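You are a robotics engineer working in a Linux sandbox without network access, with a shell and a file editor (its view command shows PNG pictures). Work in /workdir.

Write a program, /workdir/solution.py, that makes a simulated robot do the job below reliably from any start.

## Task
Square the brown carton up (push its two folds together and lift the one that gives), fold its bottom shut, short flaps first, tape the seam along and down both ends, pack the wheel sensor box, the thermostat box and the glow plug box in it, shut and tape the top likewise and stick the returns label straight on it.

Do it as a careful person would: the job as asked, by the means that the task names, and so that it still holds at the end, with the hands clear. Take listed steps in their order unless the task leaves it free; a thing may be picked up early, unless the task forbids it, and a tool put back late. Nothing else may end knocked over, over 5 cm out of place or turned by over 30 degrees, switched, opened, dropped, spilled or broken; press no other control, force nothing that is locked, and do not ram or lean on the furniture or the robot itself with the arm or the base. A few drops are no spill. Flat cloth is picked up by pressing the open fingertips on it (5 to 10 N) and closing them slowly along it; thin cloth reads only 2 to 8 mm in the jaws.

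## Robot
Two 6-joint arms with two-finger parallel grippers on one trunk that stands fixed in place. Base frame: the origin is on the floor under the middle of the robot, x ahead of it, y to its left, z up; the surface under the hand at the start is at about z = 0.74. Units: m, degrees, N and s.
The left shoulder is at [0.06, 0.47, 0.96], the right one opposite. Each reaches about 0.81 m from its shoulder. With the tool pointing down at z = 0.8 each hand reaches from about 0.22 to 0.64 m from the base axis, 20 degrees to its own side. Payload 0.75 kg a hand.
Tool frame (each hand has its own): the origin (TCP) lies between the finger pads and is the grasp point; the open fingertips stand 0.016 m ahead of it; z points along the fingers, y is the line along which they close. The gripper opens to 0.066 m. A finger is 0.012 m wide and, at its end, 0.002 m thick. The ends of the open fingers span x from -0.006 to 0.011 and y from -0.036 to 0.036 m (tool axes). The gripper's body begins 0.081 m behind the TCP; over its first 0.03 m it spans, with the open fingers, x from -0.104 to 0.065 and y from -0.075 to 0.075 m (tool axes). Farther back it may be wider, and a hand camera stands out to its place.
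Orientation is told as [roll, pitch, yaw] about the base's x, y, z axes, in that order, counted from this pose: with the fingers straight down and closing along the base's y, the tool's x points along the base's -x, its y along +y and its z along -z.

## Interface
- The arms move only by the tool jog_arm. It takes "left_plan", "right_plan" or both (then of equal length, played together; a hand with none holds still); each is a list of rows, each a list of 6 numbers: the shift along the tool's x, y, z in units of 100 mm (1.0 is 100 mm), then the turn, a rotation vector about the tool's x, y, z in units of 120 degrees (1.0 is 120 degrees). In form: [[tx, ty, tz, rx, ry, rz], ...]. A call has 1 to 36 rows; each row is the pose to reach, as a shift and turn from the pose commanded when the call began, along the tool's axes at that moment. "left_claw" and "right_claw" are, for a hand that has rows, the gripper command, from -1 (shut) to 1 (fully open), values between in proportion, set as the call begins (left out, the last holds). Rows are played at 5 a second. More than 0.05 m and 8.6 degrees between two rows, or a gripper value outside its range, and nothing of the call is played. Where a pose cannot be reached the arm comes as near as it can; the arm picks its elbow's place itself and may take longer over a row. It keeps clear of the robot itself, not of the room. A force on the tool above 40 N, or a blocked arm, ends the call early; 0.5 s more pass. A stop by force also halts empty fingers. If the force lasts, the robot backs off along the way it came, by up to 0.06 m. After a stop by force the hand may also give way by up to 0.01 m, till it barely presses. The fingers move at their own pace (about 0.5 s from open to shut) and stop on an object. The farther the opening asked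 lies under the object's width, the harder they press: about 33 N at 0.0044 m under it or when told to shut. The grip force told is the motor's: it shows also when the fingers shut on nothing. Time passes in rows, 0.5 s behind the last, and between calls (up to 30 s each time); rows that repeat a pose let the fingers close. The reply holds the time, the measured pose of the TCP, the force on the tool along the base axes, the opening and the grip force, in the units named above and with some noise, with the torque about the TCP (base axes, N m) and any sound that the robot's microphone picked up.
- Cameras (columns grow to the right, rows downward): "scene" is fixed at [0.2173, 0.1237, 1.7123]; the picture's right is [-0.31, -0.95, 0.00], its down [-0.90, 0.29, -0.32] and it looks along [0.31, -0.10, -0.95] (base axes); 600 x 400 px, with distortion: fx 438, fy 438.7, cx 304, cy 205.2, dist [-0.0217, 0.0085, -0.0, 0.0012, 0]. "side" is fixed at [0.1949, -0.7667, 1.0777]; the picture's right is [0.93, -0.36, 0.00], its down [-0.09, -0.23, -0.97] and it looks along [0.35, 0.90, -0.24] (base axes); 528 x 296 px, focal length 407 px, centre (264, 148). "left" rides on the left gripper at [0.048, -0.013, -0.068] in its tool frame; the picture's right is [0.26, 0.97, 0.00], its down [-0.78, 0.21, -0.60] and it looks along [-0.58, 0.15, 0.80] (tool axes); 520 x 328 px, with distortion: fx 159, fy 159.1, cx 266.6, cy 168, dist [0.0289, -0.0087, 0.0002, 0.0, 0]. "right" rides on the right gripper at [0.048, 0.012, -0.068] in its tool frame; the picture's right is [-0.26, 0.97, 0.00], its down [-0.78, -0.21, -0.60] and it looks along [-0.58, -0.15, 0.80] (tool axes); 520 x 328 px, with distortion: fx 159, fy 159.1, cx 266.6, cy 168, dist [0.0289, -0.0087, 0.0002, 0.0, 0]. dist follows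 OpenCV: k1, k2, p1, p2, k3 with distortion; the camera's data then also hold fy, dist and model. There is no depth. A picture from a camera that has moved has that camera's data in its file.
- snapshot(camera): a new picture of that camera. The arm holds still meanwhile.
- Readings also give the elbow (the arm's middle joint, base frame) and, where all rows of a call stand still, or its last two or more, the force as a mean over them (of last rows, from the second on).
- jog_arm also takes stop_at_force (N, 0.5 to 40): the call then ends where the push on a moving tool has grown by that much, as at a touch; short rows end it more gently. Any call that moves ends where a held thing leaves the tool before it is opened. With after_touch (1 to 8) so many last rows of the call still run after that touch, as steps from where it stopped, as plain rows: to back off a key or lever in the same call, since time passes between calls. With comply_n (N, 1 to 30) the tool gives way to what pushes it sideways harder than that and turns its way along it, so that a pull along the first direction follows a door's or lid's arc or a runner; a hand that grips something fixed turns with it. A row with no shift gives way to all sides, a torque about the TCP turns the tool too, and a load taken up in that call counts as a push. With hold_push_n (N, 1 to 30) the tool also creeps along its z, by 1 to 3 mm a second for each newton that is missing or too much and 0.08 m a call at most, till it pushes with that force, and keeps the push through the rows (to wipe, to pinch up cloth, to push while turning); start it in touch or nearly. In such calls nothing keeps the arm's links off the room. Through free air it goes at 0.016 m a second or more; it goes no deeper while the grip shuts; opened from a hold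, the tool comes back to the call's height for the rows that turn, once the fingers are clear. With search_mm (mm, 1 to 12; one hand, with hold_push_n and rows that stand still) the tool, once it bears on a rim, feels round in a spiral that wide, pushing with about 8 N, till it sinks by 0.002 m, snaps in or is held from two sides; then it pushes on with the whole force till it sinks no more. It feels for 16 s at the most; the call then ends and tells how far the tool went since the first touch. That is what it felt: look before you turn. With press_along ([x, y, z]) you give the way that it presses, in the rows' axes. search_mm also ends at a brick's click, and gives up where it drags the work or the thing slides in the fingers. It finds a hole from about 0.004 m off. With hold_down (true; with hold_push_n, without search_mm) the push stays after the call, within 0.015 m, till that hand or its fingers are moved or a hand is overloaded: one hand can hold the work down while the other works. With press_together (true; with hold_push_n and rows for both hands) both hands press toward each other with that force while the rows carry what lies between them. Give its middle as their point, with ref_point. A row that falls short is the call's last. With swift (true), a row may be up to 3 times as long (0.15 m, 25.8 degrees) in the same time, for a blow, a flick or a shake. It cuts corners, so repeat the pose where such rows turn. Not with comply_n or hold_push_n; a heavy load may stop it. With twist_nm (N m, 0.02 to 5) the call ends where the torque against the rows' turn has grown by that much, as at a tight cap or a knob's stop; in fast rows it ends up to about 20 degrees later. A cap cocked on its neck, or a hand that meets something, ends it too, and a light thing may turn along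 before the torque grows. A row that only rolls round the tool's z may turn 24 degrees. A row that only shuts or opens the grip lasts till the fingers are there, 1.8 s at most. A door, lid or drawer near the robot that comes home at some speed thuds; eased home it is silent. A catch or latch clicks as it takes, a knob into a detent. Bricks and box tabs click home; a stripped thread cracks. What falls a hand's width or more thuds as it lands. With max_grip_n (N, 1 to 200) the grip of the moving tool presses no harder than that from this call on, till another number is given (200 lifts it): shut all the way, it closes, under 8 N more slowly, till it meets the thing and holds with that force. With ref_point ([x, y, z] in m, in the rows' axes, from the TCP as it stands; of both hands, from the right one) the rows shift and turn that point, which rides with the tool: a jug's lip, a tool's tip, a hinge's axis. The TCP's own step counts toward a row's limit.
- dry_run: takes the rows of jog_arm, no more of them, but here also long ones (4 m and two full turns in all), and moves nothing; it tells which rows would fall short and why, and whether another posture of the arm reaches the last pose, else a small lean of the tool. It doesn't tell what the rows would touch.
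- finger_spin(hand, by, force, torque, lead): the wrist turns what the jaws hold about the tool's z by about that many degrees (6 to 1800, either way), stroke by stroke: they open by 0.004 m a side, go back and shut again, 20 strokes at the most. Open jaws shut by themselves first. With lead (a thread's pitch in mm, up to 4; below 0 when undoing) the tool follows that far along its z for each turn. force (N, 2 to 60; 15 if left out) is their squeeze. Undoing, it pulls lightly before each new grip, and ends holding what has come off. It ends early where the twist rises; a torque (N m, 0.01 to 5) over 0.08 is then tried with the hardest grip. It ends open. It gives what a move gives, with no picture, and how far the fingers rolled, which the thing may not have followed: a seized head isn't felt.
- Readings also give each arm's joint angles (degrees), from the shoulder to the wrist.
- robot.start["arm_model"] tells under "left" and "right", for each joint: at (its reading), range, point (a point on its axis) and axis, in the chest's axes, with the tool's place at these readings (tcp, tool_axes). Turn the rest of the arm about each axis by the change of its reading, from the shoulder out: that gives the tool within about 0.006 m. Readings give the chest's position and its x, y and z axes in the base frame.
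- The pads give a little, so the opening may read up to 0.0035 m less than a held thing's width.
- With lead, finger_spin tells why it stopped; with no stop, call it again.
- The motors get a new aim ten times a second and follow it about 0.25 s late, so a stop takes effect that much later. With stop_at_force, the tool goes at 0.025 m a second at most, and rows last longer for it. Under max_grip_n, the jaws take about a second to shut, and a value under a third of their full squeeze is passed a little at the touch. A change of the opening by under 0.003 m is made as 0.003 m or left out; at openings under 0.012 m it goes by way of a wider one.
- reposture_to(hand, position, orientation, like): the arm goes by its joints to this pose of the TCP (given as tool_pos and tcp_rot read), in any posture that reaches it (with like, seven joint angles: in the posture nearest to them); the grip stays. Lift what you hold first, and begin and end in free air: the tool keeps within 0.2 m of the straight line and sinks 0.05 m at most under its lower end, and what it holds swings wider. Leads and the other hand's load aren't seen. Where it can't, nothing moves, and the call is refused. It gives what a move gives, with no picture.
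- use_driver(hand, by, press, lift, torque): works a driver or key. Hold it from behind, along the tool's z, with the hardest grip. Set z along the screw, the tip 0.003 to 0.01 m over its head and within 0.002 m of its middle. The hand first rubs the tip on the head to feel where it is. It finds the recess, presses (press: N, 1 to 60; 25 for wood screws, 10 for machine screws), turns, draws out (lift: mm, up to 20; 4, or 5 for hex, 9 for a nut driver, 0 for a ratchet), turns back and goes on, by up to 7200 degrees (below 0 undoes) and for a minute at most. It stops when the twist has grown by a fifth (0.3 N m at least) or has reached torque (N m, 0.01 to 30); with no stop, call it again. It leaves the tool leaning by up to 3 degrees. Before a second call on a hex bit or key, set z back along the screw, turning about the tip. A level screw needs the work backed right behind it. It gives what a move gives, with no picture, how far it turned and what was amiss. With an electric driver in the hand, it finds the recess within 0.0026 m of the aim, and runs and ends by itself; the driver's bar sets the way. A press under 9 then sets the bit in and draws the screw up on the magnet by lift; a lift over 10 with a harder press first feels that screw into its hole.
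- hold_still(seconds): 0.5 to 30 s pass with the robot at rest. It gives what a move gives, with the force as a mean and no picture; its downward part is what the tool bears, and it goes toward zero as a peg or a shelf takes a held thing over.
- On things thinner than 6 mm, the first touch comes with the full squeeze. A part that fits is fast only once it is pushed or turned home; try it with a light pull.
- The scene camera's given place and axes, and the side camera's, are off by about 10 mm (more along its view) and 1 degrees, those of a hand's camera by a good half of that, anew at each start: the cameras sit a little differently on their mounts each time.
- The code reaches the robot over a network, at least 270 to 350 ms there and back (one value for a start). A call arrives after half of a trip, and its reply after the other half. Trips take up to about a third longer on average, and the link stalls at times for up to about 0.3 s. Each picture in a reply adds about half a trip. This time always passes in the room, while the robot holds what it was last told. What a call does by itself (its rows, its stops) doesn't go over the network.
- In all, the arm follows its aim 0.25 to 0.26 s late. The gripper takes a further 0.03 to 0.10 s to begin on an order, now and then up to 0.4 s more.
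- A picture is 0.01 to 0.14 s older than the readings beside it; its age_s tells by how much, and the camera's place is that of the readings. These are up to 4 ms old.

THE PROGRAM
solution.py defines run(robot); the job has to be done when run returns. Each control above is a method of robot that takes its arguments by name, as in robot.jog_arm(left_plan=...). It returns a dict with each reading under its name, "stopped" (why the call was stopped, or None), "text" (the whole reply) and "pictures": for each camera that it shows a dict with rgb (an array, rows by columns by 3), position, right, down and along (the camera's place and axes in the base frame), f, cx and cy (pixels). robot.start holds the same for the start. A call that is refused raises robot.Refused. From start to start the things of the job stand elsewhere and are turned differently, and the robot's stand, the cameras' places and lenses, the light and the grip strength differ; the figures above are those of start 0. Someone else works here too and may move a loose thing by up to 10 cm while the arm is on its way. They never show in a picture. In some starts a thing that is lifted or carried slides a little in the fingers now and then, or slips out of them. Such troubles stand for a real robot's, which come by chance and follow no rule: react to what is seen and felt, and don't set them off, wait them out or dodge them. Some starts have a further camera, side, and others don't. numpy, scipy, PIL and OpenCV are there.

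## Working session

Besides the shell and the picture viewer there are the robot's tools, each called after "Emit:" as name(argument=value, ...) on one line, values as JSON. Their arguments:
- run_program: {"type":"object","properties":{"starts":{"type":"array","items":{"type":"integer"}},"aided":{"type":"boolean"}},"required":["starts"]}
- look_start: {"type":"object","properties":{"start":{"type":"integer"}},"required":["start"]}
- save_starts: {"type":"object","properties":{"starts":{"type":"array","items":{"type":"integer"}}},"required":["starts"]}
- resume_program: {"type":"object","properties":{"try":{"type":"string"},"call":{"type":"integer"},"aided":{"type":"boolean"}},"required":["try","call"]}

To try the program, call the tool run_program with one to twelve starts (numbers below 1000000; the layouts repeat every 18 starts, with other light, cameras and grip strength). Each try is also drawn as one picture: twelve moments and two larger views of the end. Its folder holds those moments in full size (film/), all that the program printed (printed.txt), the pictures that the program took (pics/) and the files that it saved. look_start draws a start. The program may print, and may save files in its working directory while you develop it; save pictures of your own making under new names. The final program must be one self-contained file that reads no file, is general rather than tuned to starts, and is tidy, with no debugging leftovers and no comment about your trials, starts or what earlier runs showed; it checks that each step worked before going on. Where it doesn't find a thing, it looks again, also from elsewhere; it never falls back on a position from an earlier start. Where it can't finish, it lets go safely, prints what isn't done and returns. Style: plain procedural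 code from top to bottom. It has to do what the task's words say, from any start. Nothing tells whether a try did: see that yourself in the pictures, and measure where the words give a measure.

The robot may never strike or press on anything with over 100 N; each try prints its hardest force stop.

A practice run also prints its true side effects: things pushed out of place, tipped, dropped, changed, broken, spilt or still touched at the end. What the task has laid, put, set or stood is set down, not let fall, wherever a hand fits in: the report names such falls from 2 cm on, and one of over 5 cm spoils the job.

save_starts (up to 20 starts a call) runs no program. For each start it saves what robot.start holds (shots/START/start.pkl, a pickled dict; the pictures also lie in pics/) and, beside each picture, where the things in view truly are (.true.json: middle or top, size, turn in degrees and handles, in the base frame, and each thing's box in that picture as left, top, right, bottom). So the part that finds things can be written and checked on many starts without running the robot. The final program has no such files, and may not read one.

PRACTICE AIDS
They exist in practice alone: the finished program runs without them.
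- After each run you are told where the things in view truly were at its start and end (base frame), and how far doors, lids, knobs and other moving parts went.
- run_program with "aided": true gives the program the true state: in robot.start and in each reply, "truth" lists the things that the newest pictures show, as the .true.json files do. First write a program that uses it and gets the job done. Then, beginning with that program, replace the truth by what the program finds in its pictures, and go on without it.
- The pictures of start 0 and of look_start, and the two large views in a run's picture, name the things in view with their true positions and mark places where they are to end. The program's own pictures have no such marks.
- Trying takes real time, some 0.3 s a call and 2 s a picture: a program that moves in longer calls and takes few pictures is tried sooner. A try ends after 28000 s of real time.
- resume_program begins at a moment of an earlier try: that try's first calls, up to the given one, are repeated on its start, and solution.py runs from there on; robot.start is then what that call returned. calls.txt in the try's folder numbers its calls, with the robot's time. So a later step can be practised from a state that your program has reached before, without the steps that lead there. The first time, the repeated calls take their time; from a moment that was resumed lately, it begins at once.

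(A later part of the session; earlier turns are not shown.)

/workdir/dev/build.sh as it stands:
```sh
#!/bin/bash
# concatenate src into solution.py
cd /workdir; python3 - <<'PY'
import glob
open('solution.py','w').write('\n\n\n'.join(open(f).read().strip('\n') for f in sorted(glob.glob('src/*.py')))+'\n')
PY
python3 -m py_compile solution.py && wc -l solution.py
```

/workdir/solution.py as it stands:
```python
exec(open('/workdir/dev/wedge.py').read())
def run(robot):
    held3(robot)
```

```bash
cd /workdir && dev/build.sh && cmp solution.py dev/solution_180.py && echo SAME; grep -n -i -E "start [0-9]|trial|debug|truth|earlier run|open\(|TODO|pickle" solution.py; cat src/6_seal.py
```

```text
2056 solution.py
SAME
# ---------------------------------------------------------------- folding and taping

GUN_GRIP = vec(0.182, 0.033, 0.007), spin(Z, 180)
# How far the roller runs down each end wall: on the top, not onto the bottom's strip, where the tape would tear.
TAIL = 0.047
# From this angle on, a short flap lies low enough for the long ones to be folded over it.
LEVEL = 84


def at_carton(spot, axes, x=0.0):
    """The tool pose with the fingertips at a spot, all in the carton's level axes."""
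    return compose(level_frame(things["carton"].state), tip_at(spot, axes, x))


def fingertips(hand):
    """Where a hand's fingertips are, in the carton's level axes."""
    position, axes = compose(inverse(level_frame(things["carton"].state)), actual(hand))
    return position + axes @ vec(0.006, 0, 0.016)


def beside_flap(hinge, angle, radius, gap):
    """A spot outside a flap that is folded in by an angle."""
    out = unit(hinge * [1, 1, 0])
    return hinge + (Z * cos(angle) - out * sin(angle)) * radius + (out * cos(angle) + Z * sin(angle)) * gap


def fold_short_flaps():
    """Fold both short flaps far in and hold them there, so that they spring back only to level."""
    def push(hand, angle, gap=0.002):
        spot = beside_flap(vec(0, END * SIDE[hand], SHORT_HINGE), angle, np.interp(angle, (90, 135), (0.06, 0.04)), gap)
        axes = pointing(-90 if hand == "left" else 60, np.interp(angle, (0, 90, 150), (55, 60, 75)))
        return at_carton(spot + X * 0.015 * (hand == "right"), axes, np.interp(angle, (30, 60), (-0.006, 0.006)))

    def plan():
        return {hand: [push(hand, 0, 0.03)] + [push(hand, angle) for angle in range(0, 161, 5)] for hand in SIDE}

    seek("carton")
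    to_work()
    move(approach("carton", plan, 0, BOXES))
    call("hold_still", seconds=12)
    move({hand: [push(hand, angle) for angle in range(150, 49, -10)] + [push(hand, 40, 0.06)] for hand in SIDE}, free=True)
    state, flaps = things["carton"].state, upper_flaps()[:2]
    state[flaps] = 93
    scan_flaps(look("carton", SIDE), flaps)
    # A box that cannot be centred keeps a flap from being folded far enough; a long flap has to trap that one.
    if state[flaps].min() < (65 if job.placed and job.failures else LEVEL):
        raise Trouble("a short flap springs up again")


def pinning_way(hand, *heights):
    """Poses that press across the hinge of the short flap at a hand's end, which holds down both flap and carton."""
    spot, axes = vec(0.022, 0.103, 0) * SIDE[hand], pointing(-90 * SIDE[hand] - 5, 33)
    return {hand: [at_carton(spot + Z * (LID + height), axes, 0.006) for height in heights]}


def fold_long_flaps():
    """Fold both long flaps shut, the nearer one ahead, so that the open left hand ends up holding down both.

    They would jam on a short flap that springs up. Then the hands take turns, one always holding that flap down.
    """
    def push(hand, angle, gap=0.0):
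        gap += np.interp(angle, (0, 90), (0.002, -0.003))
        if hand == "left":
            spot = beside_flap(vec(FLANK, 0, LONG_HINGE), angle, 0.063, gap) + vec(-opening("left") / 2, 0.07, 0)
            return at_carton(spot - X * np.interp(angle, (40, 80), (0, slide)), pointing(-90, 50), 0.006)
        spot = beside_flap(vec(-FLANK, 0, LONG_HINGE), np.interp(angle, (0, 20, 55), (0, 20, 90)),
                           np.interp(angle, (30, 55), (0.063, 0.04)), gap + 0.004)
        return at_carton(spot + Y * 0.07, pointing(0, 45))

    def fold(last, **openings):
        def plan():
            return {hand: [shifted(push(hand, 0, 0.02), Z * 0.05), push(hand, 0, 0.02)]
                    + [push(hand, angle) for angle in range(0, last + 1, 5)] for hand in openings}

        for hand, width in openings.items():
            set_jaws([hand], width)
        move(approach("carton", plan, None))

    state, (*short, far, near) = things["carton"].state, upper_flaps()
    # An empty carton slides a little before its unbroken creases give.
    slide = 0.012 if state[PITCH] == 180 and state[[far, near]].max() < 20 else 0
    if state[short].min() >= LEVEL:
        fold(90, left=0.048, right=0)
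    else:
        pinning = list(SIDE)[state[short].argmin()]
        move(approach("carton", partial(pinning_way, pinning, 0.04, -0.03), 0), step=0.008)
        state[short] = 88
        if pinning == "right":
            fold(90, left=0)
            state[far] = 90
            move(pinning_way("left", 0, -0.015), step=0.006)
            move({"right": meant("right", Z * 0.075)}, step=0.01, free=True)
        fold(55, right=0)
        state[near] = 90
        move({"right": push("right", 90, -0.012)}, step=0.004)
        move({"left": meant("left", Z * 0.075)}, step=0.01, free=True)
        fold(90, left=0.048)
    state[upper_flaps()] = 90
    move({"left": push("left", 90, -0.007)}, step=0.004)
    move({"right": [push("right", 90, 0.02), push("right", 20, 0.05)]}, step=0.01, free=True)
    look("carton", SIDE)
    across, _, height = fingertips("left")
    if abs(across) > 0.02 or height > LID + 0.009:
        raise Trouble("the long flaps do not lie shut under the left hand")


def raising_path(gun, lean=0):
    """Postures that grip the lying gun and tip it up on its roller, the wrist bending in the arm's own plane."""
    start, axes = compose(gun, GUN_GRIP)
    across = unit(np.cross(Z, start - shoulder("right")))
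    foot = (vec(0, 0, 0.029) - GUN_GRIP[0]) @ GUN_GRIP[1]
    way = []
    for angle in np.linspace(lean, 74, 13):
        turned = spin(across, -angle) @ axes @ spin(Z, min(35, 0.65 * angle))
        position = gun[0] + Z * (0.011 * sin(angle) - 0.029) - turned @ foot
        way.append((position - across * (across @ (position - start)), turned))
    way += [shifted(way[-1], Z * height) for height in (0.01, 0.02, 0.04, 0.06, 0.08, 0.1)]
    return postures_along("right", way, posture_near("right", way[0], vec(0, 30, 70, 0, 80, 0)))


def gun_way(gun, lean=0):
    """The way down to the lying gun's handle, with the hand leaning toward the robot."""
    position, axes = compose(gun, GUN_GRIP)
    axes = spin(gun[1][:, 0], -lean) @ axes
    return [(position - axes[:, 2] * 0.05, axes), (position, axes)]


def take_gun():
    def plan():
        return {"right": roomiest("right", [gun_way(place("gun"), lean) for lean in range(0, 41, 8)], 0.05, ["gun"])}

    way = approach("gun", plan, 0.05)["right"]
    move({"right": way}, step=0.008)
    path = raising_path(place("gun"), norm(turn_between(way[1][1], gun_way(place("gun"))[1][1])))
    grip(["right"], 200, 0.017, 0.034)
    hold("right", "gun", 3)
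    set_pose(things["gun"].state, inverse(GUN_GRIP))
    swing("right", path[:13])
    arm["right"].weight = 5
    swing("right", path[13:])
    settle("right")


def put_gun_back():
    """Lay the gun where it lay, or as near to there as the upright hand reaches."""
    homes = [shifted(things["gun"].home, -X * nearer) for nearer in np.arange(0, 0.15, 0.005)]
    home = max(homes, key=lambda home: room("right", gun_way(home), 0.05) > 0)
    path = raising_path(home)
    travel("right", path[-1])
    swing("right", path[:11:-1])
    arm["right"].weight = 3
    swing("right", path[11::-1])
    unhold("gun")
    set_pose(things["gun"].state, home)
    things["gun"].home = None
    set_jaws(["right"], 0.045)
    move({"right": meant("right", Z * 0.06)}, free=True)
    look("gun", ["right"])


def find_gun():
    """Find the gun anew. If it has slipped from the hand near its place, tip it flat and drag it back by its hub."""
    def guesses(turns):
        return [on_bench("gun", [*state[:3], *tilt, state[YAW] + turn]) for tilt in ((180, 0), (90, 7), (0, 0)) for turn in turns]

    def stroke():
        here, there = (position + axes @ HUB for position, axes in (place("gun"), home))
        if state[PITCH]:
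            return here + Z * ROLL, place("gun")[1][:, 2] * 0.07, 0
        return here + Z * 0.026, there - here, wrap(heading(home[1][:, 0]) - state[YAW])

    state, home = things["gun"].state, things["gun"].home
    seek("gun", home and guesses(range(0, 360, 60)))
    for _ in range(5 if home else 0):
        _, shift, turn = stroke()
        if norm(shift) < 0.02 and abs(turn) < 22:
            things["gun"].home = None
        elif norm(shift) < 0.15:
            drag("gun", "right", 0.01 if state[PITCH] else 0.05, stroke)
            look("gun", ["right"], guesses([0]))


def roller_pose(y, z, facing, pitch, gap=0.0, force=0.0, pry=0.0, skew=0.0, aside=0.0):
    """The tool pose that has the gun's roller at a gap from, or pressing on, a spot along the seam or under it.

    facing is the way that the carton faces there, pitch that of the handle, both about the axis across the seam.
    To press on an end wall, the hand twists further by pry, as the handle first levers the jaws apart,
    and the gun is turned about the vertical by skew, which keeps its side plate off the wall.
    aside aims beyond the seam, as the roller shifts toward the robot when it comes to lie flat.
    """
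    normal, handle = vec(0, sin(facing), cos(facing)), vec(0, cos(pitch), sin(pitch))
    roller = normal * (ROLLER + gap + 0.023 * abs(sin(skew)))
    position, axes = compose((roller, np.c_[handle, np.cross(X, handle), X]), inverse(pose_of(things["gun"].state)))
    give = normal * force * vec(0, 0.0014, 0.001)
    twist = np.cross(roller - position, normal * force) * 5 + X * pry * normal[1]
    spot = compose(level_frame(things["carton"].state), (vec(aside, y, LID + z), spin(Z, skew)))
    return compose(spot, (position - give, spin(-twist) @ axes))


def guide_roller(*stops, free=False, **aim):
    move({"right": [roller_pose(*stop, **aim) for stop in stops]}, step=0.006, turn=2.5, free=free)


def start_tape():
    """Press the tape's end on the right wall, harder if need be, till it unwinds. Give the twist that this took."""
    first = np.interp(link.now["right_finger_force"], (22, 33, 43), (17, 8, 4))
    for more in (0, 4, 8):
        guide = partial(guide_roller, skew=-more)
        look_in_hand("gun", ("scene", "left"))
        guide((-WALL, -0.02, -90, 95, 0.02), (-WALL, -TAIL - 0.004, -90, 95, 0.015), (-WALL, -TAIL, -90, 95, 0.009), free=True)
        link.heard = ""
        guide(*[(-WALL, z, -90, 95, 0, 5, first + more) for z in (-TAIL, 0.03 - TAIL)])
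        if "rip" in link.heard:
            return first + more
        guide((-WALL, 0.03 - TAIL, -90, 95, 0.02), free=True)
    raise Trouble("the tape does not take hold")


def tape_over_edge():
    """Lift the roller over the right edge and roll it toward the left hand. A twist on the wrist tells that it has caught."""
    for landing in (0.022 - WALL, 0.032 - WALL, 0.042 - WALL):
        look_in_hand("gun", ("scene", "left"))
        guide_roller((-WALL, 0, -40, 88, 0.007), (landing, 0, 0, 85, 0.006), (landing + 0.002, 0, 0, 85, 0, 15),
                     (-0.03, 0, 0, 80, 0, 15))
        if vec(*link.now["right_moment"]) @ level_frame(things["carton"].state)[1][:, 0] > -0.45:
            return
        guide_roller((0.02 - WALL, 0, 0, 85, 0, 10), (0.012 - WALL, 0, 0, 85, 0.01), free=True)
    raise Trouble("the roller catches on the edge of the flaps")


def end_tape(first):
    """Roll the tape down the left wall, harder if need be, and tip the gun till its blade cuts it.

    The gun is skewed at least so far that the stretched arm can lift it again. The twist comes on as the roller
    sinks, since it lifts the roller toward the edge where the carton gives way.
    """
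    def bearable(skew):
        pose = roller_pose(WALL, -0.019, 90, 30, 0.004, skew=skew, aside=0.008)
        return abs(gravity("right", posture_near("right", pose, arm["right"].q))[1]) < 12.7

    low, least = -TAIL - 0.006 * (things["carton"].state[PITCH] == 180), next(filter(bearable, range(5, 12)), 12)
    guide_roller((WALL, 0, 80, 60, 0.003), (WALL, -0.012, 90, 30, 0.004), skew=least, aside=0.008)
    for high, pitch, more, aside in ((-0.019, 30, 0, 0.008), (-0.026, 27, 4, 0.024), (-0.033, 24, 8, 0.004)):
        guide, pry = partial(guide_roller, skew=least + more, aside=aside), first + more
        guide((WALL, high, 90, pitch, 0.004), free=True)
        link.heard = ""
        with suppress(Bump):
            guide((WALL, high, 90, pitch, -0.005), *[(WALL, z, 90, pitch, 0, 6, pry) for z in (high - 0.007, low)])
            guide((WALL, low, 90, 34, 0, 5, pry))
        if "rip" in link.heard:
            break
        guide((WALL, low, 90, 30, 0.004), (WALL, high, 90, 30, 0.004))
    for pitch in (43, 50, 57, 64, 71):
        if not link.heard.endswith("snap"):
            with suppress(Bump):
                guide((WALL, low, 90, pitch, 0, 5, pry))
    guide((WALL, low, 90, 60, 0.022), (WALL, 0.04, 90, 63, 0.022), (-0.02, 0.05, 90, 75), free=True)


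def draw_tape():
    """Roll tape up the right end, along the seam and down the left end, and cut it there."""
    def steadying_pose(height):
        return at_carton(vec(0.07, 0.06, LID + height), pointing(-152, 48), 0.006)

    begin_way("right", [roller_pose(-WALL, 0.03, -90, 95, 0.03), roller_pose(-WALL, -TAIL, -90, 95, 0.015)])
    look("carton", ["left"])
    pry = start_tape()
    guide_roller((-WALL, 0, -90, 95, 0, 5, pry), (-WALL, 0.004, -80, 92, 0.003), free=True)
    tape_over_edge()
    move({"left": meant("left", Z * 0.03)}, free=True)
    move({"left": steadying_pose(0.02)}, jaws=0)
    move({"left": steadying_pose(-0.012)}, step=0.005)
    guide_roller((WALL, 0, 0, 78, 0, 15))
    guide_roller((WALL, 0, 45, 75), (WALL, 0, 60, 70, 0.004), free=True)
    look_in_hand("gun", ["scene"])
    end_tape(max(pry - 4.5, 2))
    move({"left": meant("left", Z * 0.04)}, free=True)


def tape_share(views, start, end, facing):
    """The share of a line on the carton, given in its level axes, that is redder than the card to its sides."""
    middle, axes = level_frame(things["carton"].state)
    spots = np.linspace(start, end, 20)[:, None] + np.outer([-0.014, -0.01, 0.01, 0.014, -0.039, -0.035, 0.035, 0.039], X)
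    points, taped = middle + spots @ axes.T, np.zeros(len(spots), bool)
    for view in views:
        lab = sample(view.lab, project(view, points))
        redness, uncovered = lab[..., 1] / (lab[..., 0] + 16), lab[..., 2] > 6
        card = redness[:, 4:][uncovered[:, 4:]]
        if card.size > 10 and (eye(view)[0] - points[0, 0]) @ axes @ facing > 0.02:
            taped |= (redness * uncovered)[:, :4].mean(axis=1) > np.median(card) + 0.15
    return taped.mean()


def seam_share(views):
    return tape_share(views, (0, 0.01 - WALL, LID), (0, WALL - 0.01, LID), Z)


def well_taped():
    """Look whether tape lies all along the seam and down both ends."""
    for hand, side in SIDE.items():
        ways = [[at_carton(vec(0, 0.155 * side, 0.05), spin(Y, -lean) @ pointing(-90 * side, dip))]
                for lean, dip in product((0, 10, 20, 30), (80, 65, 95))]
        begin_way(hand, roomiest(hand, ways, 0.066, ()), 0.066, ())
    views = look("carton", SIDE)
    ends = [tape_share(views, (0, s * WALL, LID - 0.008), (0, s * WALL, LID - 0.035), s * Y) for s in (1, -1)]
    return min(seam_share(views), *ends) >= 0.9


def seal():
    """Shut the long flaps of the carton's upper end and tape them."""
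    state, flaps = things["carton"].state, upper_flaps()[2:]
    if job.failures:
        clear_away()
        find_gun()
        guesses = np.tile(state, (3, 1))
        guesses[:, flaps] = [0], [52], [90]
        seek("carton", list(guesses))
        views = [snapshot("scene")]
        if seam_share(views) > 0.3:
            state[flaps] = 90
            if not things["gun"].home and well_taped():
                return
        else:
            state[flaps] = 40
            scan_flaps(views, flaps)
        to_work()
    fold_long_flaps()
    take_gun()
    draw_tape()
    put_gun_back()
    if not well_taped():
        raise Trouble("the tape does not lie all along the seam and down both ends")
```

```bash
cd /workdir && cat src/7_pack.py; sed -n 1,40p src/0_geometry.py
```

```text
# ---------------------------------------------------------------- packing

FLOOR = BENCH + 2 * BOARD
# The boxes lie side by side along the seam: at the near wall, at the far wall, and the last between them.
SLOTS = dict(zip(BOXES, (-1, 1, 0)))
# Where on the bench (x, y) the left hand takes a box most easily.
HANDY = vec(0.47, 0.36)


def box_opening(name):
    return min(BOXES[name][1][1] + 0.016, 0.066)


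def picking_way(name):
    """The best way to come down on a box, and the room that it has."""
    height = BOXES[name][1][2] / 2 + (-0.004 if SLOTS[name] else 0.003)
    ways = [[compose(place(name), (Z * (height + above), pointing(turn, 70))) for above in (0.055, 0)] for turn in (0, 180)]
    return max([(way, room("left", way, box_opening(name), [name])) for way in ways], key=lambda pair: pair[1])


def clearances(name, shift):
    """The gaps between a box and the things around it, from the start of a shift to its end."""
    own = blocks(name)[0]
    spots = own.middle + (np.array(list(product(np.linspace(-1, 1, 7), (-1, 0, 1), (-1, 1)))) * own.half) @ own.axes.T
    return np.min([distance(spots + np.linspace(0 * X, shift, 9)[:, None], block) for block in blocks_around(name)], axis=(0, 2))


def freeing_stroke(name):
    """The shortest clear drag to where the hand has reach and room to take a box; else one that shoves its neighbours along."""
    def frees(shift):
        clear = clearances(name, shift)
        state[:] = flat + np.r_[shift, 0, 0, 0]
        good = clear.min() > min(clear[0] - 0.001, 0.005) and state[0] > min(now[0], 0.37) and picking_way(name)[1] > 0.008
        state[:] = now
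        return good

    state, now, flat = things[name].state, things[name].state.copy(), box_states(name)[0]
    shifts = [spin(Z, now[YAW] + turn) @ X * far for far, turn in product((0.03, 0.06, 0.09, 0.13, 0.18), range(0, 360, 30))]
    shift = next(filter(frees, shifts), unit(vec(*HANDY - now[:2], 0)) * 0.06)
    return now[:3] + Z * BOXES[name][1][2] / 2 - unit(shift) * 0.006, shift, 0


def box_states(name):
    """How a box may rest: flat; after trouble, as it may have slipped from the hand, also on a side, an end or another box."""
    def resting(*tilt):
        return on_bench(name, [*state[:2], 0, *tilt, state[YAW]])

    state = things[name].state
    if not job.failures:
        return [resting(0, 0)]
    tilts = (0, 0), (90, 0), (0, 90), (35, 0), (-35, 0), (0, 30), (0, -30)
    stacked = [resting(1, 0) + np.r_[Z * height, 0, 0, 0] for height in (0.028, 0.04)]
    return [resting(*tilt) for tilt in tilts] + stacked + [state.copy()]


def look_closely(name):
    """See how a box rests, from high enough to clear two boxes."""
    spot = vec(*things[name].state[:2], BENCH)
    axes = pointing(heading(spot - shoulder("left")), 80)
    ways = [[(spot + Z * height + axes[:, 0] * back, axes)] for height, back in product((0.15, 0.23), (0.02, 0.08))]
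    begin_way("left", roomiest("left", ways, 0.066, ()), 0.066, ())
    look(name, ["left"], box_states(name))


def lies_flat(name):
    """Whether a box has a broad face up, more or less."""
    return place(name)[1][2, 2] > 0.4


def tip_flat(name):
    """Pinch a box that stands on a side or an end, slide it to where there is room, and lean it over till it lies down."""
    def plan():
        (middle, axes), found = place(name), []
        for far, out, turn in product((0, 0.05, -0.05, 0.1, -0.1), (axes[:, 2], -axes[:, 2]), (90, -90)):
            along, edge = np.cross(Z, out), vec(*middle[:2], BENCH) + out * thickness / 2
            pinch = Z * (2 * (middle[2] - BENCH) - 0.006) - out * thickness / 2, pointing(heading(out) + turn, 75)
            arc = [compose((edge + along * far, spin(along, angle)), pinch) for angle in range(0, 51, 10)]
            way = [shifted(pinch, edge + Z * 0.05), shifted(pinch, edge), *arc, shifted(arc[-1], (out + Z) * 0.03)]
            clear = clearances(name, along * far + out * 0.05)[-1]
            found.append((min(2.5 * clear, room("left", way, thickness + 0.016, [name])), way))
        return {"left": max(found, key=lambda pair: pair[0])[1]}

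    thickness = BOXES[name][1][2]
    begin_way("left", plan()["left"][:1], thickness + 0.016, [name])
    look(name, ["left"], box_states(name))
    if lies_flat(name):
        return
    way = approach(name, plan, thickness + 0.016)["left"]
    move({"left": way[:2]}, step=0.005)
    grip(["left"], 10, thickness - 0.006, thickness + 0.004)
    try:
        move({"left": way[2:-1]}, step=0.008)
    finally:
        things[name].state[:2] = meant("left")[0][:2]
        move({"left": meant("left", way[-1][0] - way[-2][0])}, step=0.005, jaws=thickness + 0.016, free=True)


def take_box(name):
    """Take a box off the bench, after tipping it flat or dragging it free if need be."""
    if job.failures:
        look_closely(name)
    for _ in range(7):
        way, space = picking_way(name)
        if not lies_flat(name):
            tip_flat(name)
        elif space < 0.001:
            drag(name, "left", 0.015, partial(freeing_stroke, name))
        else:
            begin_way("left", way, box_opening(name), [name])
        look(name, ["left"], box_states(name))
        way, space = picking_way(name)
        if lies_flat(name) and space > -0.001 and alike(way[0], meant("left")):
            move({"left": way}, step=0.005, jaws=box_opening(name), stop_at_force=22 + 3 * job.failures)
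            grip(["left"], 14, BOXES[name][1][1] - 0.006, BOXES[name][1][1] + 0.004)
            hold("left", name, 1)
            things[name].state[1] = 0
            move({"left": shifted(way[0], Z * 0.02)}, free=True)
            return
    raise Trouble(f"the {name} cannot be taken")


def entering_way(hand, pose):
    """The way into the open carton, down to a pose."""
    home = unit((shoulder(hand) - pose[0]) * [1, 1, 0])
    return [shifted(pose, Z * (BENCH + height - pose[0][2]) + home * back) for height, back in ((0.25, 0.05), (0.16, 0.01))] + [pose]


def in_carton(name):
    """The corners of a box, in the carton's level axes."""
    position, axes = compose(inverse(level_frame(things["carton"].state)), place(name))
    return position + (list(product((-0.5, 0.5), repeat=3)) * BOXES[name][1]) @ axes.T


def middle_gap():
    """From where to where, across the carton, the first two boxes leave room for the third."""
    near, far, _ = BOXES
    return vec(in_carton(near)[:, 0].max(), in_carton(far)[:, 0].min())


def look_inside(names):
    """Look straight down into the carton and find some boxes on its floor."""
    rest("right")
    ways = [[at_carton(vec(0, 0.05, 0.17), pointing(-90, 70, roll))] for roll in (160, -160, 145, -145)]
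    begin_way("left", roomiest("left", ways, 0.066, ()), 0.066, ())
    views = look("carton", ["left"])[1:]
    middle, axes = level_frame(things["carton"].state)
    for name in names:
        x, y, _ = middle + axes[:, 0] * SLOTS[name] * 0.05
        guess = vec(x, y, FLOOR + BOXES[name][1][2] / 2, 0, 0, heading(axes[:, 1]))
        if not locate(views, name, [guess], (0.05, 0.05, 30), 0.33):
            raise Trouble(f"the {name} is not seen in the carton")


def work_inside(hand, spots, dips, roll, lean):
    """Take the shut fingertips through some spots in the carton, leaning so that the hand stays in its middle."""
    def way_at(dip):
        poses = [at_carton(vec(x, y, z), spin(Y, np.clip(-550 * x, -lean, lean)) @ pointing(-90, dip + 200 * y, roll), 0.006)
                 for x, y, z in spots]
        return entering_way(hand, poses[0]) + poses[1:-1] + entering_way(hand, poses[-1])[::-1]

    rest("right" if hand == "left" else "left")
    way = roomiest(hand, map(way_at, dips), 0, ("carton", *BOXES))
    begin_way(hand, way, 0, ("carton", *BOXES))
    move({hand: way[:3]}, step=0.015, free=True)
    move({hand: way[2:-2]}, step=0.006, turn=4)
    move({hand: way[-2:]}, free=True)
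    look_inside(job.placed)


def spread_boxes(width):
    """Push the two packed boxes to the long walls, each near both its ends."""
    look_inside(job.placed)
    for beyond in (0.001, 0.004, 0.008):
        if np.diff(middle_gap()) > width + 0.009:
            return
        spots = [(middle_gap().mean(), 0)]
        for name, along in zip(np.repeat(job.placed, 2), (-0.024, 0.016, 0.012, -0.02)):
            x, y = SLOTS[name] * (WIDE / 2 - BOXES[name][1][1] + beyond), in_carton(name)[:, 1].mean() + along
            spots += [(x / 3, y), (x, y), (x / 3, y)]
        work_inside("left", [(x, y, -0.028) for x, y in spots + [(0, 0)]], (68, 64, 60), roll=0, lean=20)
    if np.diff(middle_gap()) < width + 0.004:
        raise Trouble("there is no room for the last box")


def centre_boxes():
    """Draw the boxes by their ends to the middle of the seam, clear of where the short flaps swing."""
    def overhang(name):
        corners = in_carton(name)
        swept = np.sqrt(FLAP**2 - (SHORT_HINGE - corners[:, 2].max())**2)
        return abs(corners[:, 1]).max() + swept - END

    seek("carton")
    to_work()
    look_inside(BOXES)
    for beyond, name in product((0.001, 0.002, 0.004), BOXES):
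        if overhang(name) > -0.003:
            x, y, z = in_carton(name).mean(axis=0).clip(-0.039, 0.039)
            end = np.sign(y) * (BOXES[name][1][0] / 2 + 0.016 - beyond)
            start = end + y + np.sign(y) * 0.007
            down = [(0, np.sign(y) * 0.045, 0.012), (x, start, 0.012), (x, start, z + 0.004)]
            work_inside("right", [*down, (x, end, z + 0.004), *down[::-1]], vec(92, 95, 98) + 4 * np.sign(y),
                        roll=180 * (y < 0), lean=14)
    if max(map(overhang, BOXES)) > 0 and not job.failures:
        raise Trouble("a box lies in the way of the short flaps")


def put_in(name):
    """Set the held box down in its slot. Near a wall it is tilted, and the hand dodges round the flap's edge."""
    state, size, side = things[name].state, BOXES[name][1], SLOTS[name]

    def plan():
        middle, axes = level_frame(things["carton"].state)
        spot = middle * [1, 1, 0] + axes @ vec(across + sin(17 * side) * (size[2] / 2 - 0.004), 0.004 if side < 0 else 0.001, 0)
        spot[2] = FLOOR + lift + (size[2] * cos(17 * side) + size[1] * abs(sin(17 * side))) / 2
        poses = [compose((spot, axes @ spin(Y, -17 * side) @ spin(Z, turn)), inverse(pose_of(state))) for turn in (90, -90)]
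        *above, pose = entering_way("left", min(poses, key=lambda pose: pose[1][:, 2] @ axes[:, 1]))
        dodge = [shifted(pose, axes @ vec(-side * x, 0, z)) for x, z in ((0, 0.09), (0.014, 0.068), (0.014, 0.042))]
        return {"left": [*above, *dodge, pose]}

    across, lift, play = (0.028 * side, 0.002, 0.01) if side else (middle_gap().mean(), 0.01, 0.006)
    approach("carton", plan, None, BOXES)
    look_in_hand(name)
    way = plan()["left"]
    move({"left": way[:-1]}, step=0.009, free=not side)
    move({"left": way[-1]}, step=0.009)
    if actual("left")[0][2] > way[-1][0][2] + 0.013:
        move({"left": way[1::-1]}, step=0.012, free=True)
        raise Trouble(f"the {name} does not get down to the carton's floor")
    unhold(name)
    set_jaws(["left"], size[1] + play)
    move({"left": way[1::-1]}, step=0.012, free=True)


def pack(name):
    if things[name].holder:
        put_back(name)
    seek("carton")
    to_work()
    rest("right")
    seek(name, box_states(name))
    if (abs(in_carton(name).mean(axis=0)[:2]) > (FLANK, END)).any():
        if not SLOTS[name]:
            spread_boxes(BOXES[name][1][1])
        take_box(name)
        put_in(name)
    look_inside([*job.placed, name])
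    job.placed.append(name)


# ---------------------------------------------------------------- the label

def take_label():
    """Pinch the label where it sticks out of the feeder, and draw it off."""
    def plan():
        ways = []
        for azimuth in (90, 100, 70, 50):
            out = max(-0.03 * cos(azimuth), 0.016 * cos(azimuth)) + 0.002 * job.failures
            pose = vec(-0.049 - out, -0.032, 0), pointing(azimuth, 12, 90)
            shifts = [vec(-0.004, -0.04, 0.004), vec(0, -0.012, 0), 0 * X, vec(-0.004, 0, 0.004), vec(0, 0, 0.04), vec(0.04, 0, 0.11)]
            ways.append([compose(place("label"), shifted(pose, shift)) for shift in shifts])
        return {"right": roomiest("right", ways, 0.03, ("label", "feeder"))}

    way = approach("label", plan, 0.03, ["feeder"])["right"]
    move({"right": way[:2]}, step=0.008, free=True)
    move({"right": way[2]}, step=0.005)
    grip(["right"], 200, -1, 0.004)
    hold("right", "label", 0)
    move({"right": way[3:]}, step=0.008, free=True)


def lay_label():
    """Lay the label on the nearer top flap, along the seam, and pin it there while the right fingers slide off it."""
    def lay(height, aside=0.0):
        pose = vec(-0.042 - aside, -min(height, 0.04)**2 / 0.22, LID + height), spin(Z, -89.3)
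        return compose(compose(level_frame(things["carton"].state), pose), pinch)

    def plan():
        spots = [(0.07, 0.03, 0.06), (-0.04, -0.035, 0.03), (-0.04, -0.035, -0.012), (-0.04, -0.035, 0.012),
                 (-0.04, 0, 0.015), (-0.04, 0, -0.012), (-0.04, 0, 0.03)]
        ways = [[at_carton(Z * LID + spot, pointing(azimuth, 52), 0.006) for spot in spots] for azimuth in range(-135, -100, 10)]
        return {"right": [lay(0.1), lay(0.011)], "left": roomiest("left", ways, 0)}

    pinch = inverse(pose_of(things["label"].state))
    set_jaws(["left"], 0)
    pinning = approach("carton", plan, None)["left"]
    move({"right": lay(0.06)}, free=True)
    move({"right": [lay(height) for height in (0.04, 0.03, 0.02, 0.011)]}, step=0.004)
    unhold("label")
    job.placed.append("label")
    move({"left": pinning[:-1]}, step=0.008)
    move({"right": lay(0.015)}, jaws=0.013, pause=3)
    move({"right": [lay(0.015, 0.04), lay(0.05, 0.08)]}, step=0.004, free=True)
    move({"left": pinning[-1]}, step=0.008, free=True)
    rest("right")


def label_on_lid():
    middle, axes = level_frame(things["carton"].state)
    return vec(*middle + axes @ vec(-0.042, 0, LID), 0, 0, heading(-axes[:, 1]))


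def stick_label():
    """Bring the label to the carton and press it on all over."""
    def plan():
        spots = [(-0.05, 0.05), *product(np.linspace(-0.05, 0.05, 7), (0.012, -0.01, 0.012)), (0.05, 0.07)]
        ways = [[at_carton(vec(-0.042, y, LID + z), pointing(-90, dip), 0.006) for y, z in spots] for dip in (55, 50, 45)]
        return {"left": roomiest("left", ways, 0.03, ("carton", "label"))}

    label = things["label"]
    if not label.holder:
        clear_away()
        seek("carton")
        to_work(1.6)
        seek("label", label.home and [vec(*label.home[0], 0, 0, heading(label.home[1][:, 0])), label_on_lid()])
        if label.state[2] < label_on_lid()[2] - 0.01:
            take_label()
    if label.holder:
        lay_label()
    label.state[:] = label_on_lid()
    move(approach("carton", plan, 0.03, ["label"]), step=0.008, free=True)
    set_jaws(["left"], 0.066)
    look("carton", ["left"])
    look("label", ["left"], [label_on_lid()])
    if abs(wrap(label.state[YAW] - label_on_lid()[YAW], 180)) > 5:
        print("The label is stuck on, but askew.")
"""Square up, tape, pack, shut and label a returns carton with two arms."""
from collections import namedtuple
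from contextlib import suppress
from functools import cache, partial
from itertools import groupby, product
from types import SimpleNamespace

import cv2
import numpy as np
from scipy.ndimage import maximum_filter
from scipy.spatial.transform import Rotation

# ---------------------------------------------------------------- geometry
# Lengths are in m and angles in degrees. A pose is a pair (position, rotation matrix).

X, Y, Z = np.eye(3)
SIDE = {"left": 1, "right": -1}
DOWN = np.diag([-1.0, 1.0, -1.0])
BENCH = 0.74
norm = np.linalg.norm


class Trouble(Exception):
    """A step did not go as planned."""


class Bump(Trouble):
    """A move met too much resistance."""


def vec(*parts):
    return np.array(parts, float)


def unit(v):
    return v / norm(v, axis=-1, keepdims=True)


def sin(deg):
    return np.sin(np.radians(deg))
```

Emit:
run_program(starts=[569,570,571,572,573,574,575,576,577,578,579,580])

```text
start 569: the program ran to its end; ended at 1514 s after 554 calls; force stops 0; side effects: none; picture: runs/187_start569/film.png
truly, at the start (base frame, m): brown carton middle [0.383, 0.058, 0.742], turned -67.0 degrees; wheel sensor box middle [0.275, 0.307, 0.758], turned -81.0 degrees; brown carton inside top [0.342, 0.041, 0.828], turned -67.0 degrees; thermostat box middle [0.401, 0.259, 0.76], turned -73.0 degrees; glow plug box middle [0.406, 0.43, 0.754], turned 145.0 degrees; returns label middle [0.31, -0.347, 0.815], turned -80.0 degrees; brown carton back bottom flap middle [0.362, -0.135, 0.752], turned to 0.0 degrees (shut 90.0, open 0.0); brown carton front bottom flap middle [0.296, 0.022, 0.742], turned to 0.0 degrees (shut 90.0, open 0.0); brown carton back wall middle [0.449, -0.098, 0.752], turned to 178.0 degrees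 (shut 90.0, open 0.0); brown carton left bottom flap middle [0.286, 0.056, 0.749], turned to 0.0 degrees (shut 90.0, open 0.0); brown carton left wall middle [0.369, 0.091, 0.749], turned to 2.0 degrees (shut 90.0, open 0.0); brown carton right bottom flap middle [0.379, -0.166, 0.745], turned to -0.0 degrees (shut 90.0, open 0.0); brown carton right wall middle [0.462, -0.131, 0.745], turned to 2.0 degrees (shut 90.0, open 0.0); brown carton left top flap middle [0.452, 0.126, 0.749], turned to 0.0 degrees (shut 90.0, open 0.0); brown carton back top flap middle [0.535, -0.062, 0.752], turned to 0.0 degrees (shut 90.0, open 0.0); brown carton front top flap middle [0.469, 0.095, 0.742], turned to 0.0 degrees (shut 90.0, open 0.0)
truly, at the end (base frame, m): brown carton middle [0.508, 0.009, 0.792], turned -53.0 degrees; wheel sensor box middle [0.398, -0.081, 0.765], turned -51.0 degrees; brown carton inside top [0.439, -0.044, 0.748], turned -53.0 degrees; thermostat box middle [0.48, -0.01, 0.765], turned -53.0 degrees; glow plug box middle [0.437, -0.046, 0.761], turned 126.0 degrees; returns label middle [0.404, -0.074, 0.845], turned -144.0 degrees; label feeder middle [0.335, -0.343, 0.777], turned -80.0 degrees; red tape gun middle [0.5, -0.418, 0.769], turned -94.0 degrees; brown carton back wall middle [0.373, -0.101, 0.792], turned to 92.2 degrees (shut 90.0, open 0.0)
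truly, parts that move: brown carton back bottom flap turns from 90 (shut) to 0 (open) degrees: 0 at the start, 0 to 90.3 on the way, 90 at the end; brown carton front bottom flap turns from 90 (shut) to 0 (open) degrees: 0 at the start, -0.3 to 90.3 on the way, 90 at the end; brown carton back wall turns from 90 (shut) to 0 (open) degrees: 178 at the start, 47.1 to 178 on the way, 92.2 at the end; brown carton left bottom flap turns from 90 (shut) to 0 (open) degrees: 0 at the start, -0.2 to 148 on the way, 89.7 at the end; brown carton left wall turns from 90 (shut) to 0 (open) degrees: 2 at the start, 2 to 132.9 on the way, 87.8 at the end; brown carton right bottom flap turns from 90 (shut) to 0 (open) degrees: -0 at the start, -0 to 147.2 on the way, 89.7 at the end; brown carton right wall turns from 90 (shut) to 0 (open) degrees: 2 at the start, 2 to 132.9 on the way, 87.8 at the end; brown carton left top flap turns from 90 (shut) to 0 (open) degrees: 0 at the start, -0.8 to 152.9 on the way, 93.1 at the end
Trouble while finding the things: the cameras do not agree on where the things are.
The carton is packed, taped and labelled.

start 570: the program ran to its end; ended at 1395 s after 508 calls; force stops 0; side effects: none; picture: runs/187_start570/film.png
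truly, at the start (base frame, m): wheel sensor box middle [0.428, 0.38, 0.758], turned -163.0 degrees; brown carton inside top [0.435, 0.065, 0.828], turned -90.0 degrees; thermostat box middle [0.455, 0.254, 0.76], turned 81.0 degrees; glow plug box middle [0.575, 0.259, 0.754], turned -76.0 degrees; returns label middle [0.405, -0.33, 0.815], turned -90.0 degrees; brown carton back bottom flap middle [0.386, -0.105, 0.752], turned to 0.0 degrees (shut 90.0, open 0.0); brown carton back wall middle [0.48, -0.105, 0.752], turned to 178.0 degrees (shut 90.0, open 0.0); brown carton front bottom flap middle [0.386, 0.065, 0.742], turned to 0.0 degrees (shut 90.0, open 0.0); brown carton left bottom flap middle [0.39, 0.1, 0.749], turned to 0.0 degrees (shut 90.0, open 0.0); brown carton left wall middle [0.48, 0.1, 0.749], turned to 2.0 degrees (shut 90.0, open 0.0); brown carton back top flap middle [0.574, -0.105, 0.752], turned to 0.0 degrees (shut 90.0, open 0.0); label feeder middle [0.431, -0.33, 0.777], turned -90.0 degrees; brown carton right top flap middle [0.57, -0.14, 0.745], turned to -0.0 degrees (shut 90.0, open 0.0); brown carton left top flap middle [0.57, 0.1, 0.749], turned to 0.0 degrees (shut 90.0, open 0.0); brown carton front top flap middle [0.574, 0.065, 0.742], turned to 0.0 degrees (shut 90.0, open 0.0)
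truly, at the end (base frame, m): brown carton middle [0.5, -0.002, 0.792], turned -50.0 degrees; wheel sensor box middle [0.393, -0.093, 0.765], turned -50.0 degrees; brown carton inside top [0.433, -0.058, 0.748], turned -50.0 degrees; thermostat box middle [0.478, -0.029, 0.765], turned 130.0 degrees; glow plug box middle [0.436, -0.064, 0.761], turned -50.0 degrees; returns label middle [0.404, -0.087, 0.845], turned -139.0 degrees; label feeder middle [0.431, -0.33, 0.777], turned -90.0 degrees; brown carton back wall middle [0.371, -0.119, 0.792], turned to 92.2 degrees (shut 90.0, open 0.0); brown carton back top flap middle [0.404, -0.091, 0.843], turned to 90.2 degrees (shut 90.0, open 0.0)
truly, parts that move: brown carton back bottom flap turns from 90 (shut) to 0 (open) degrees: 0 at the start, -0.3 to 90.3 on the way, 90 at the end; brown carton back wall turns from 90 (shut) to 0 (open) degrees: 178 at the start, 45 to 178 on the way, 92.2 at the end; brown carton front bottom flap turns from 90 (shut) to 0 (open) degrees: 0 at the start, -0.8 to 90.3 on the way, 90 at the end; brown carton left bottom flap turns from 90 (shut) to 0 (open) degrees: 0 at the start, -0.6 to 152.1 on the way, 89.7 at the end; brown carton left wall turns from 90 (shut) to 0 (open) degrees: 2 at the start, 2 to 135 on the way, 87.8 at the end; brown carton back top flap turns from 90 (shut) to 0 (open) degrees: 0 at the start, -3.4 to 90.3 on the way, 90.2 at the end; brown carton right top flap turns from 90 (shut) to 0 (open) degrees: -0 at the start, -0.7 to 146.6 on the way, 90 at the end; brown carton left top flap turns from 90 (shut) to 0 (open) degrees: 0 at the start, -0.9 to 150.3 on the way, 91.4 at the end
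The carton is packed, taped and labelled.

start 571: the program ran to its end; ended at 1345 s after 492 calls; force stops 0; side effects: none; picture: runs/187_start571/film.png
truly, at the start (base frame, m): brown carton middle [0.48, 0.065, 0.742], turned -90.0 degrees; wheel sensor box middle [0.371, 0.366, 0.758], turned -170.0 degrees; brown carton inside top [0.435, 0.065, 0.828], turned -90.0 degrees; thermostat box middle [0.494, 0.252, 0.76], turned -161.0 degrees; glow plug box middle [0.635, 0.346, 0.754], turned -85.0 degrees; returns label middle [0.405, -0.33, 0.815], turned -90.0 degrees; brown carton back bottom flap middle [0.386, -0.105, 0.752], turned to 0.0 degrees (shut 90.0, open 0.0); brown carton front bottom flap middle [0.386, 0.065, 0.742], turned to 0.0 degrees (shut 90.0, open 0.0); brown carton back wall middle [0.48, -0.105, 0.752], turned to 178.0 degrees (shut 90.0, open 0.0); brown carton left bottom flap middle [0.39, 0.1, 0.749], turned to 0.0 degrees (shut 90.0, open 0.0); brown carton left wall middle [0.48, 0.1, 0.749], turned to 2.0 degrees (shut 90.0, open 0.0); brown carton back top flap middle [0.574, -0.105, 0.752], turned to 0.0 degrees (shut 90.0, open 0.0); brown carton right top flap middle [0.57, -0.14, 0.745], turned to -0.0 degrees (shut 90.0, open 0.0); brown carton front top flap middle [0.574, 0.065, 0.742], turned to 0.0 degrees (shut 90.0, open 0.0); brown carton left top flap middle [0.57, 0.1, 0.749], turned to 0.0 degrees (shut 90.0, open 0.0); label feeder middle [0.431, -0.33, 0.777], turned -90.0 degrees
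truly, at the end (base frame, m): brown carton middle [0.5, 0.002, 0.792], turned -51.0 degrees; wheel sensor box middle [0.39, -0.087, 0.765], turned 129.0 degrees; brown carton inside top [0.432, -0.052, 0.748], turned -51.0 degrees; thermostat box middle [0.476, -0.022, 0.765], turned 128.0 degrees; glow plug box middle [0.433, -0.055, 0.761], turned -51.0 degrees; returns label middle [0.402, -0.085, 0.846], turned -142.0 degrees; label feeder middle [0.431, -0.33, 0.777], turned -90.0 degrees; brown carton back wall middle [0.368, -0.111, 0.792], turned to 92.1 degrees (shut 90.0, open 0.0); brown carton back top flap middle [0.402, -0.084, 0.843], turned to 90.3 degrees (shut 90.0, open 0.0)
truly, parts that move: brown carton back bottom flap turns from 90 (shut) to 0 (open) degrees: 0 at the start, 0 to 90.3 on the way, 90 at the end; brown carton front bottom flap turns from 90 (shut) to 0 (open) degrees: 0 at the start, 0 to 90.3 on the way, 90 at the end; brown carton back wall turns from 90 (shut) to 0 (open) degrees: 178 at the start, 45.6 to 178 on the way, 92.1 at the end; brown carton left bottom flap turns from 90 (shut) to 0 (open) degrees: 0 at the start, -1.9 to 152.4 on the way, 89.7 at the end; brown carton left wall turns from 90 (shut) to 0 (open) degrees: 2 at the start, 2 to 134.4 on the way, 87.9 at the end; brown carton back top flap turns from 90 (shut) to 0 (open) degrees: 0 at the start, -3.2 to 90.3 on the way, 90.3 at the end; brown carton right top flap turns from 90 (shut) to 0 (open) degrees: -0 at the start, -0.6 to 146.9 on the way, 90 at the end; brown carton front top flap turns from 90 (shut) to 0 (open) degrees: 0 at the start, -0.5 to 90.3 on the way, 90.2 at the end
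The carton is packed, taped and labelled.

start 572: the program ran to its end; ended at 1432 s after 502 calls; force stops 0; side effects: none; picture: runs/187_start572/film.png
truly, at the start (base frame, m): brown carton middle [0.471, 0.049, 0.742], turned -95.0 degrees; wheel sensor box middle [0.401, 0.359, 0.758], turned -11.0 degrees; brown carton inside top [0.427, 0.053, 0.828], turned -95.0 degrees; thermostat box middle [0.42, 0.247, 0.76], turned 171.0 degrees; glow plug box middle [0.532, 0.361, 0.754], turned -124.0 degrees; returns label middle [0.415, -0.321, 0.815], turned -92.0 degrees; brown carton back bottom flap middle [0.362, -0.112, 0.752], turned to 0.0 degrees (shut 90.0, open 0.0); brown carton back wall middle [0.455, -0.12, 0.752], turned to 178.0 degrees (shut 90.0, open 0.0); brown carton front bottom flap middle [0.378, 0.058, 0.742], turned to 0.0 degrees (shut 90.0, open 0.0); brown carton left bottom flap middle [0.385, 0.092, 0.749], turned to 0.0 degrees (shut 90.0, open 0.0); brown carton back top flap middle [0.549, -0.129, 0.752], turned to 0.0 degrees (shut 90.0, open 0.0); label feeder middle [0.441, -0.322, 0.777], turned -92.0 degrees; brown carton left wall middle [0.475, 0.084, 0.749], turned to 2.0 degrees (shut 90.0, open 0.0); brown carton front top flap middle [0.565, 0.04, 0.742], turned to 0.0 degrees (shut 90.0, open 0.0); brown carton left top flap middle [0.564, 0.075, 0.749], turned to 0.0 degrees (shut 90.0, open 0.0)
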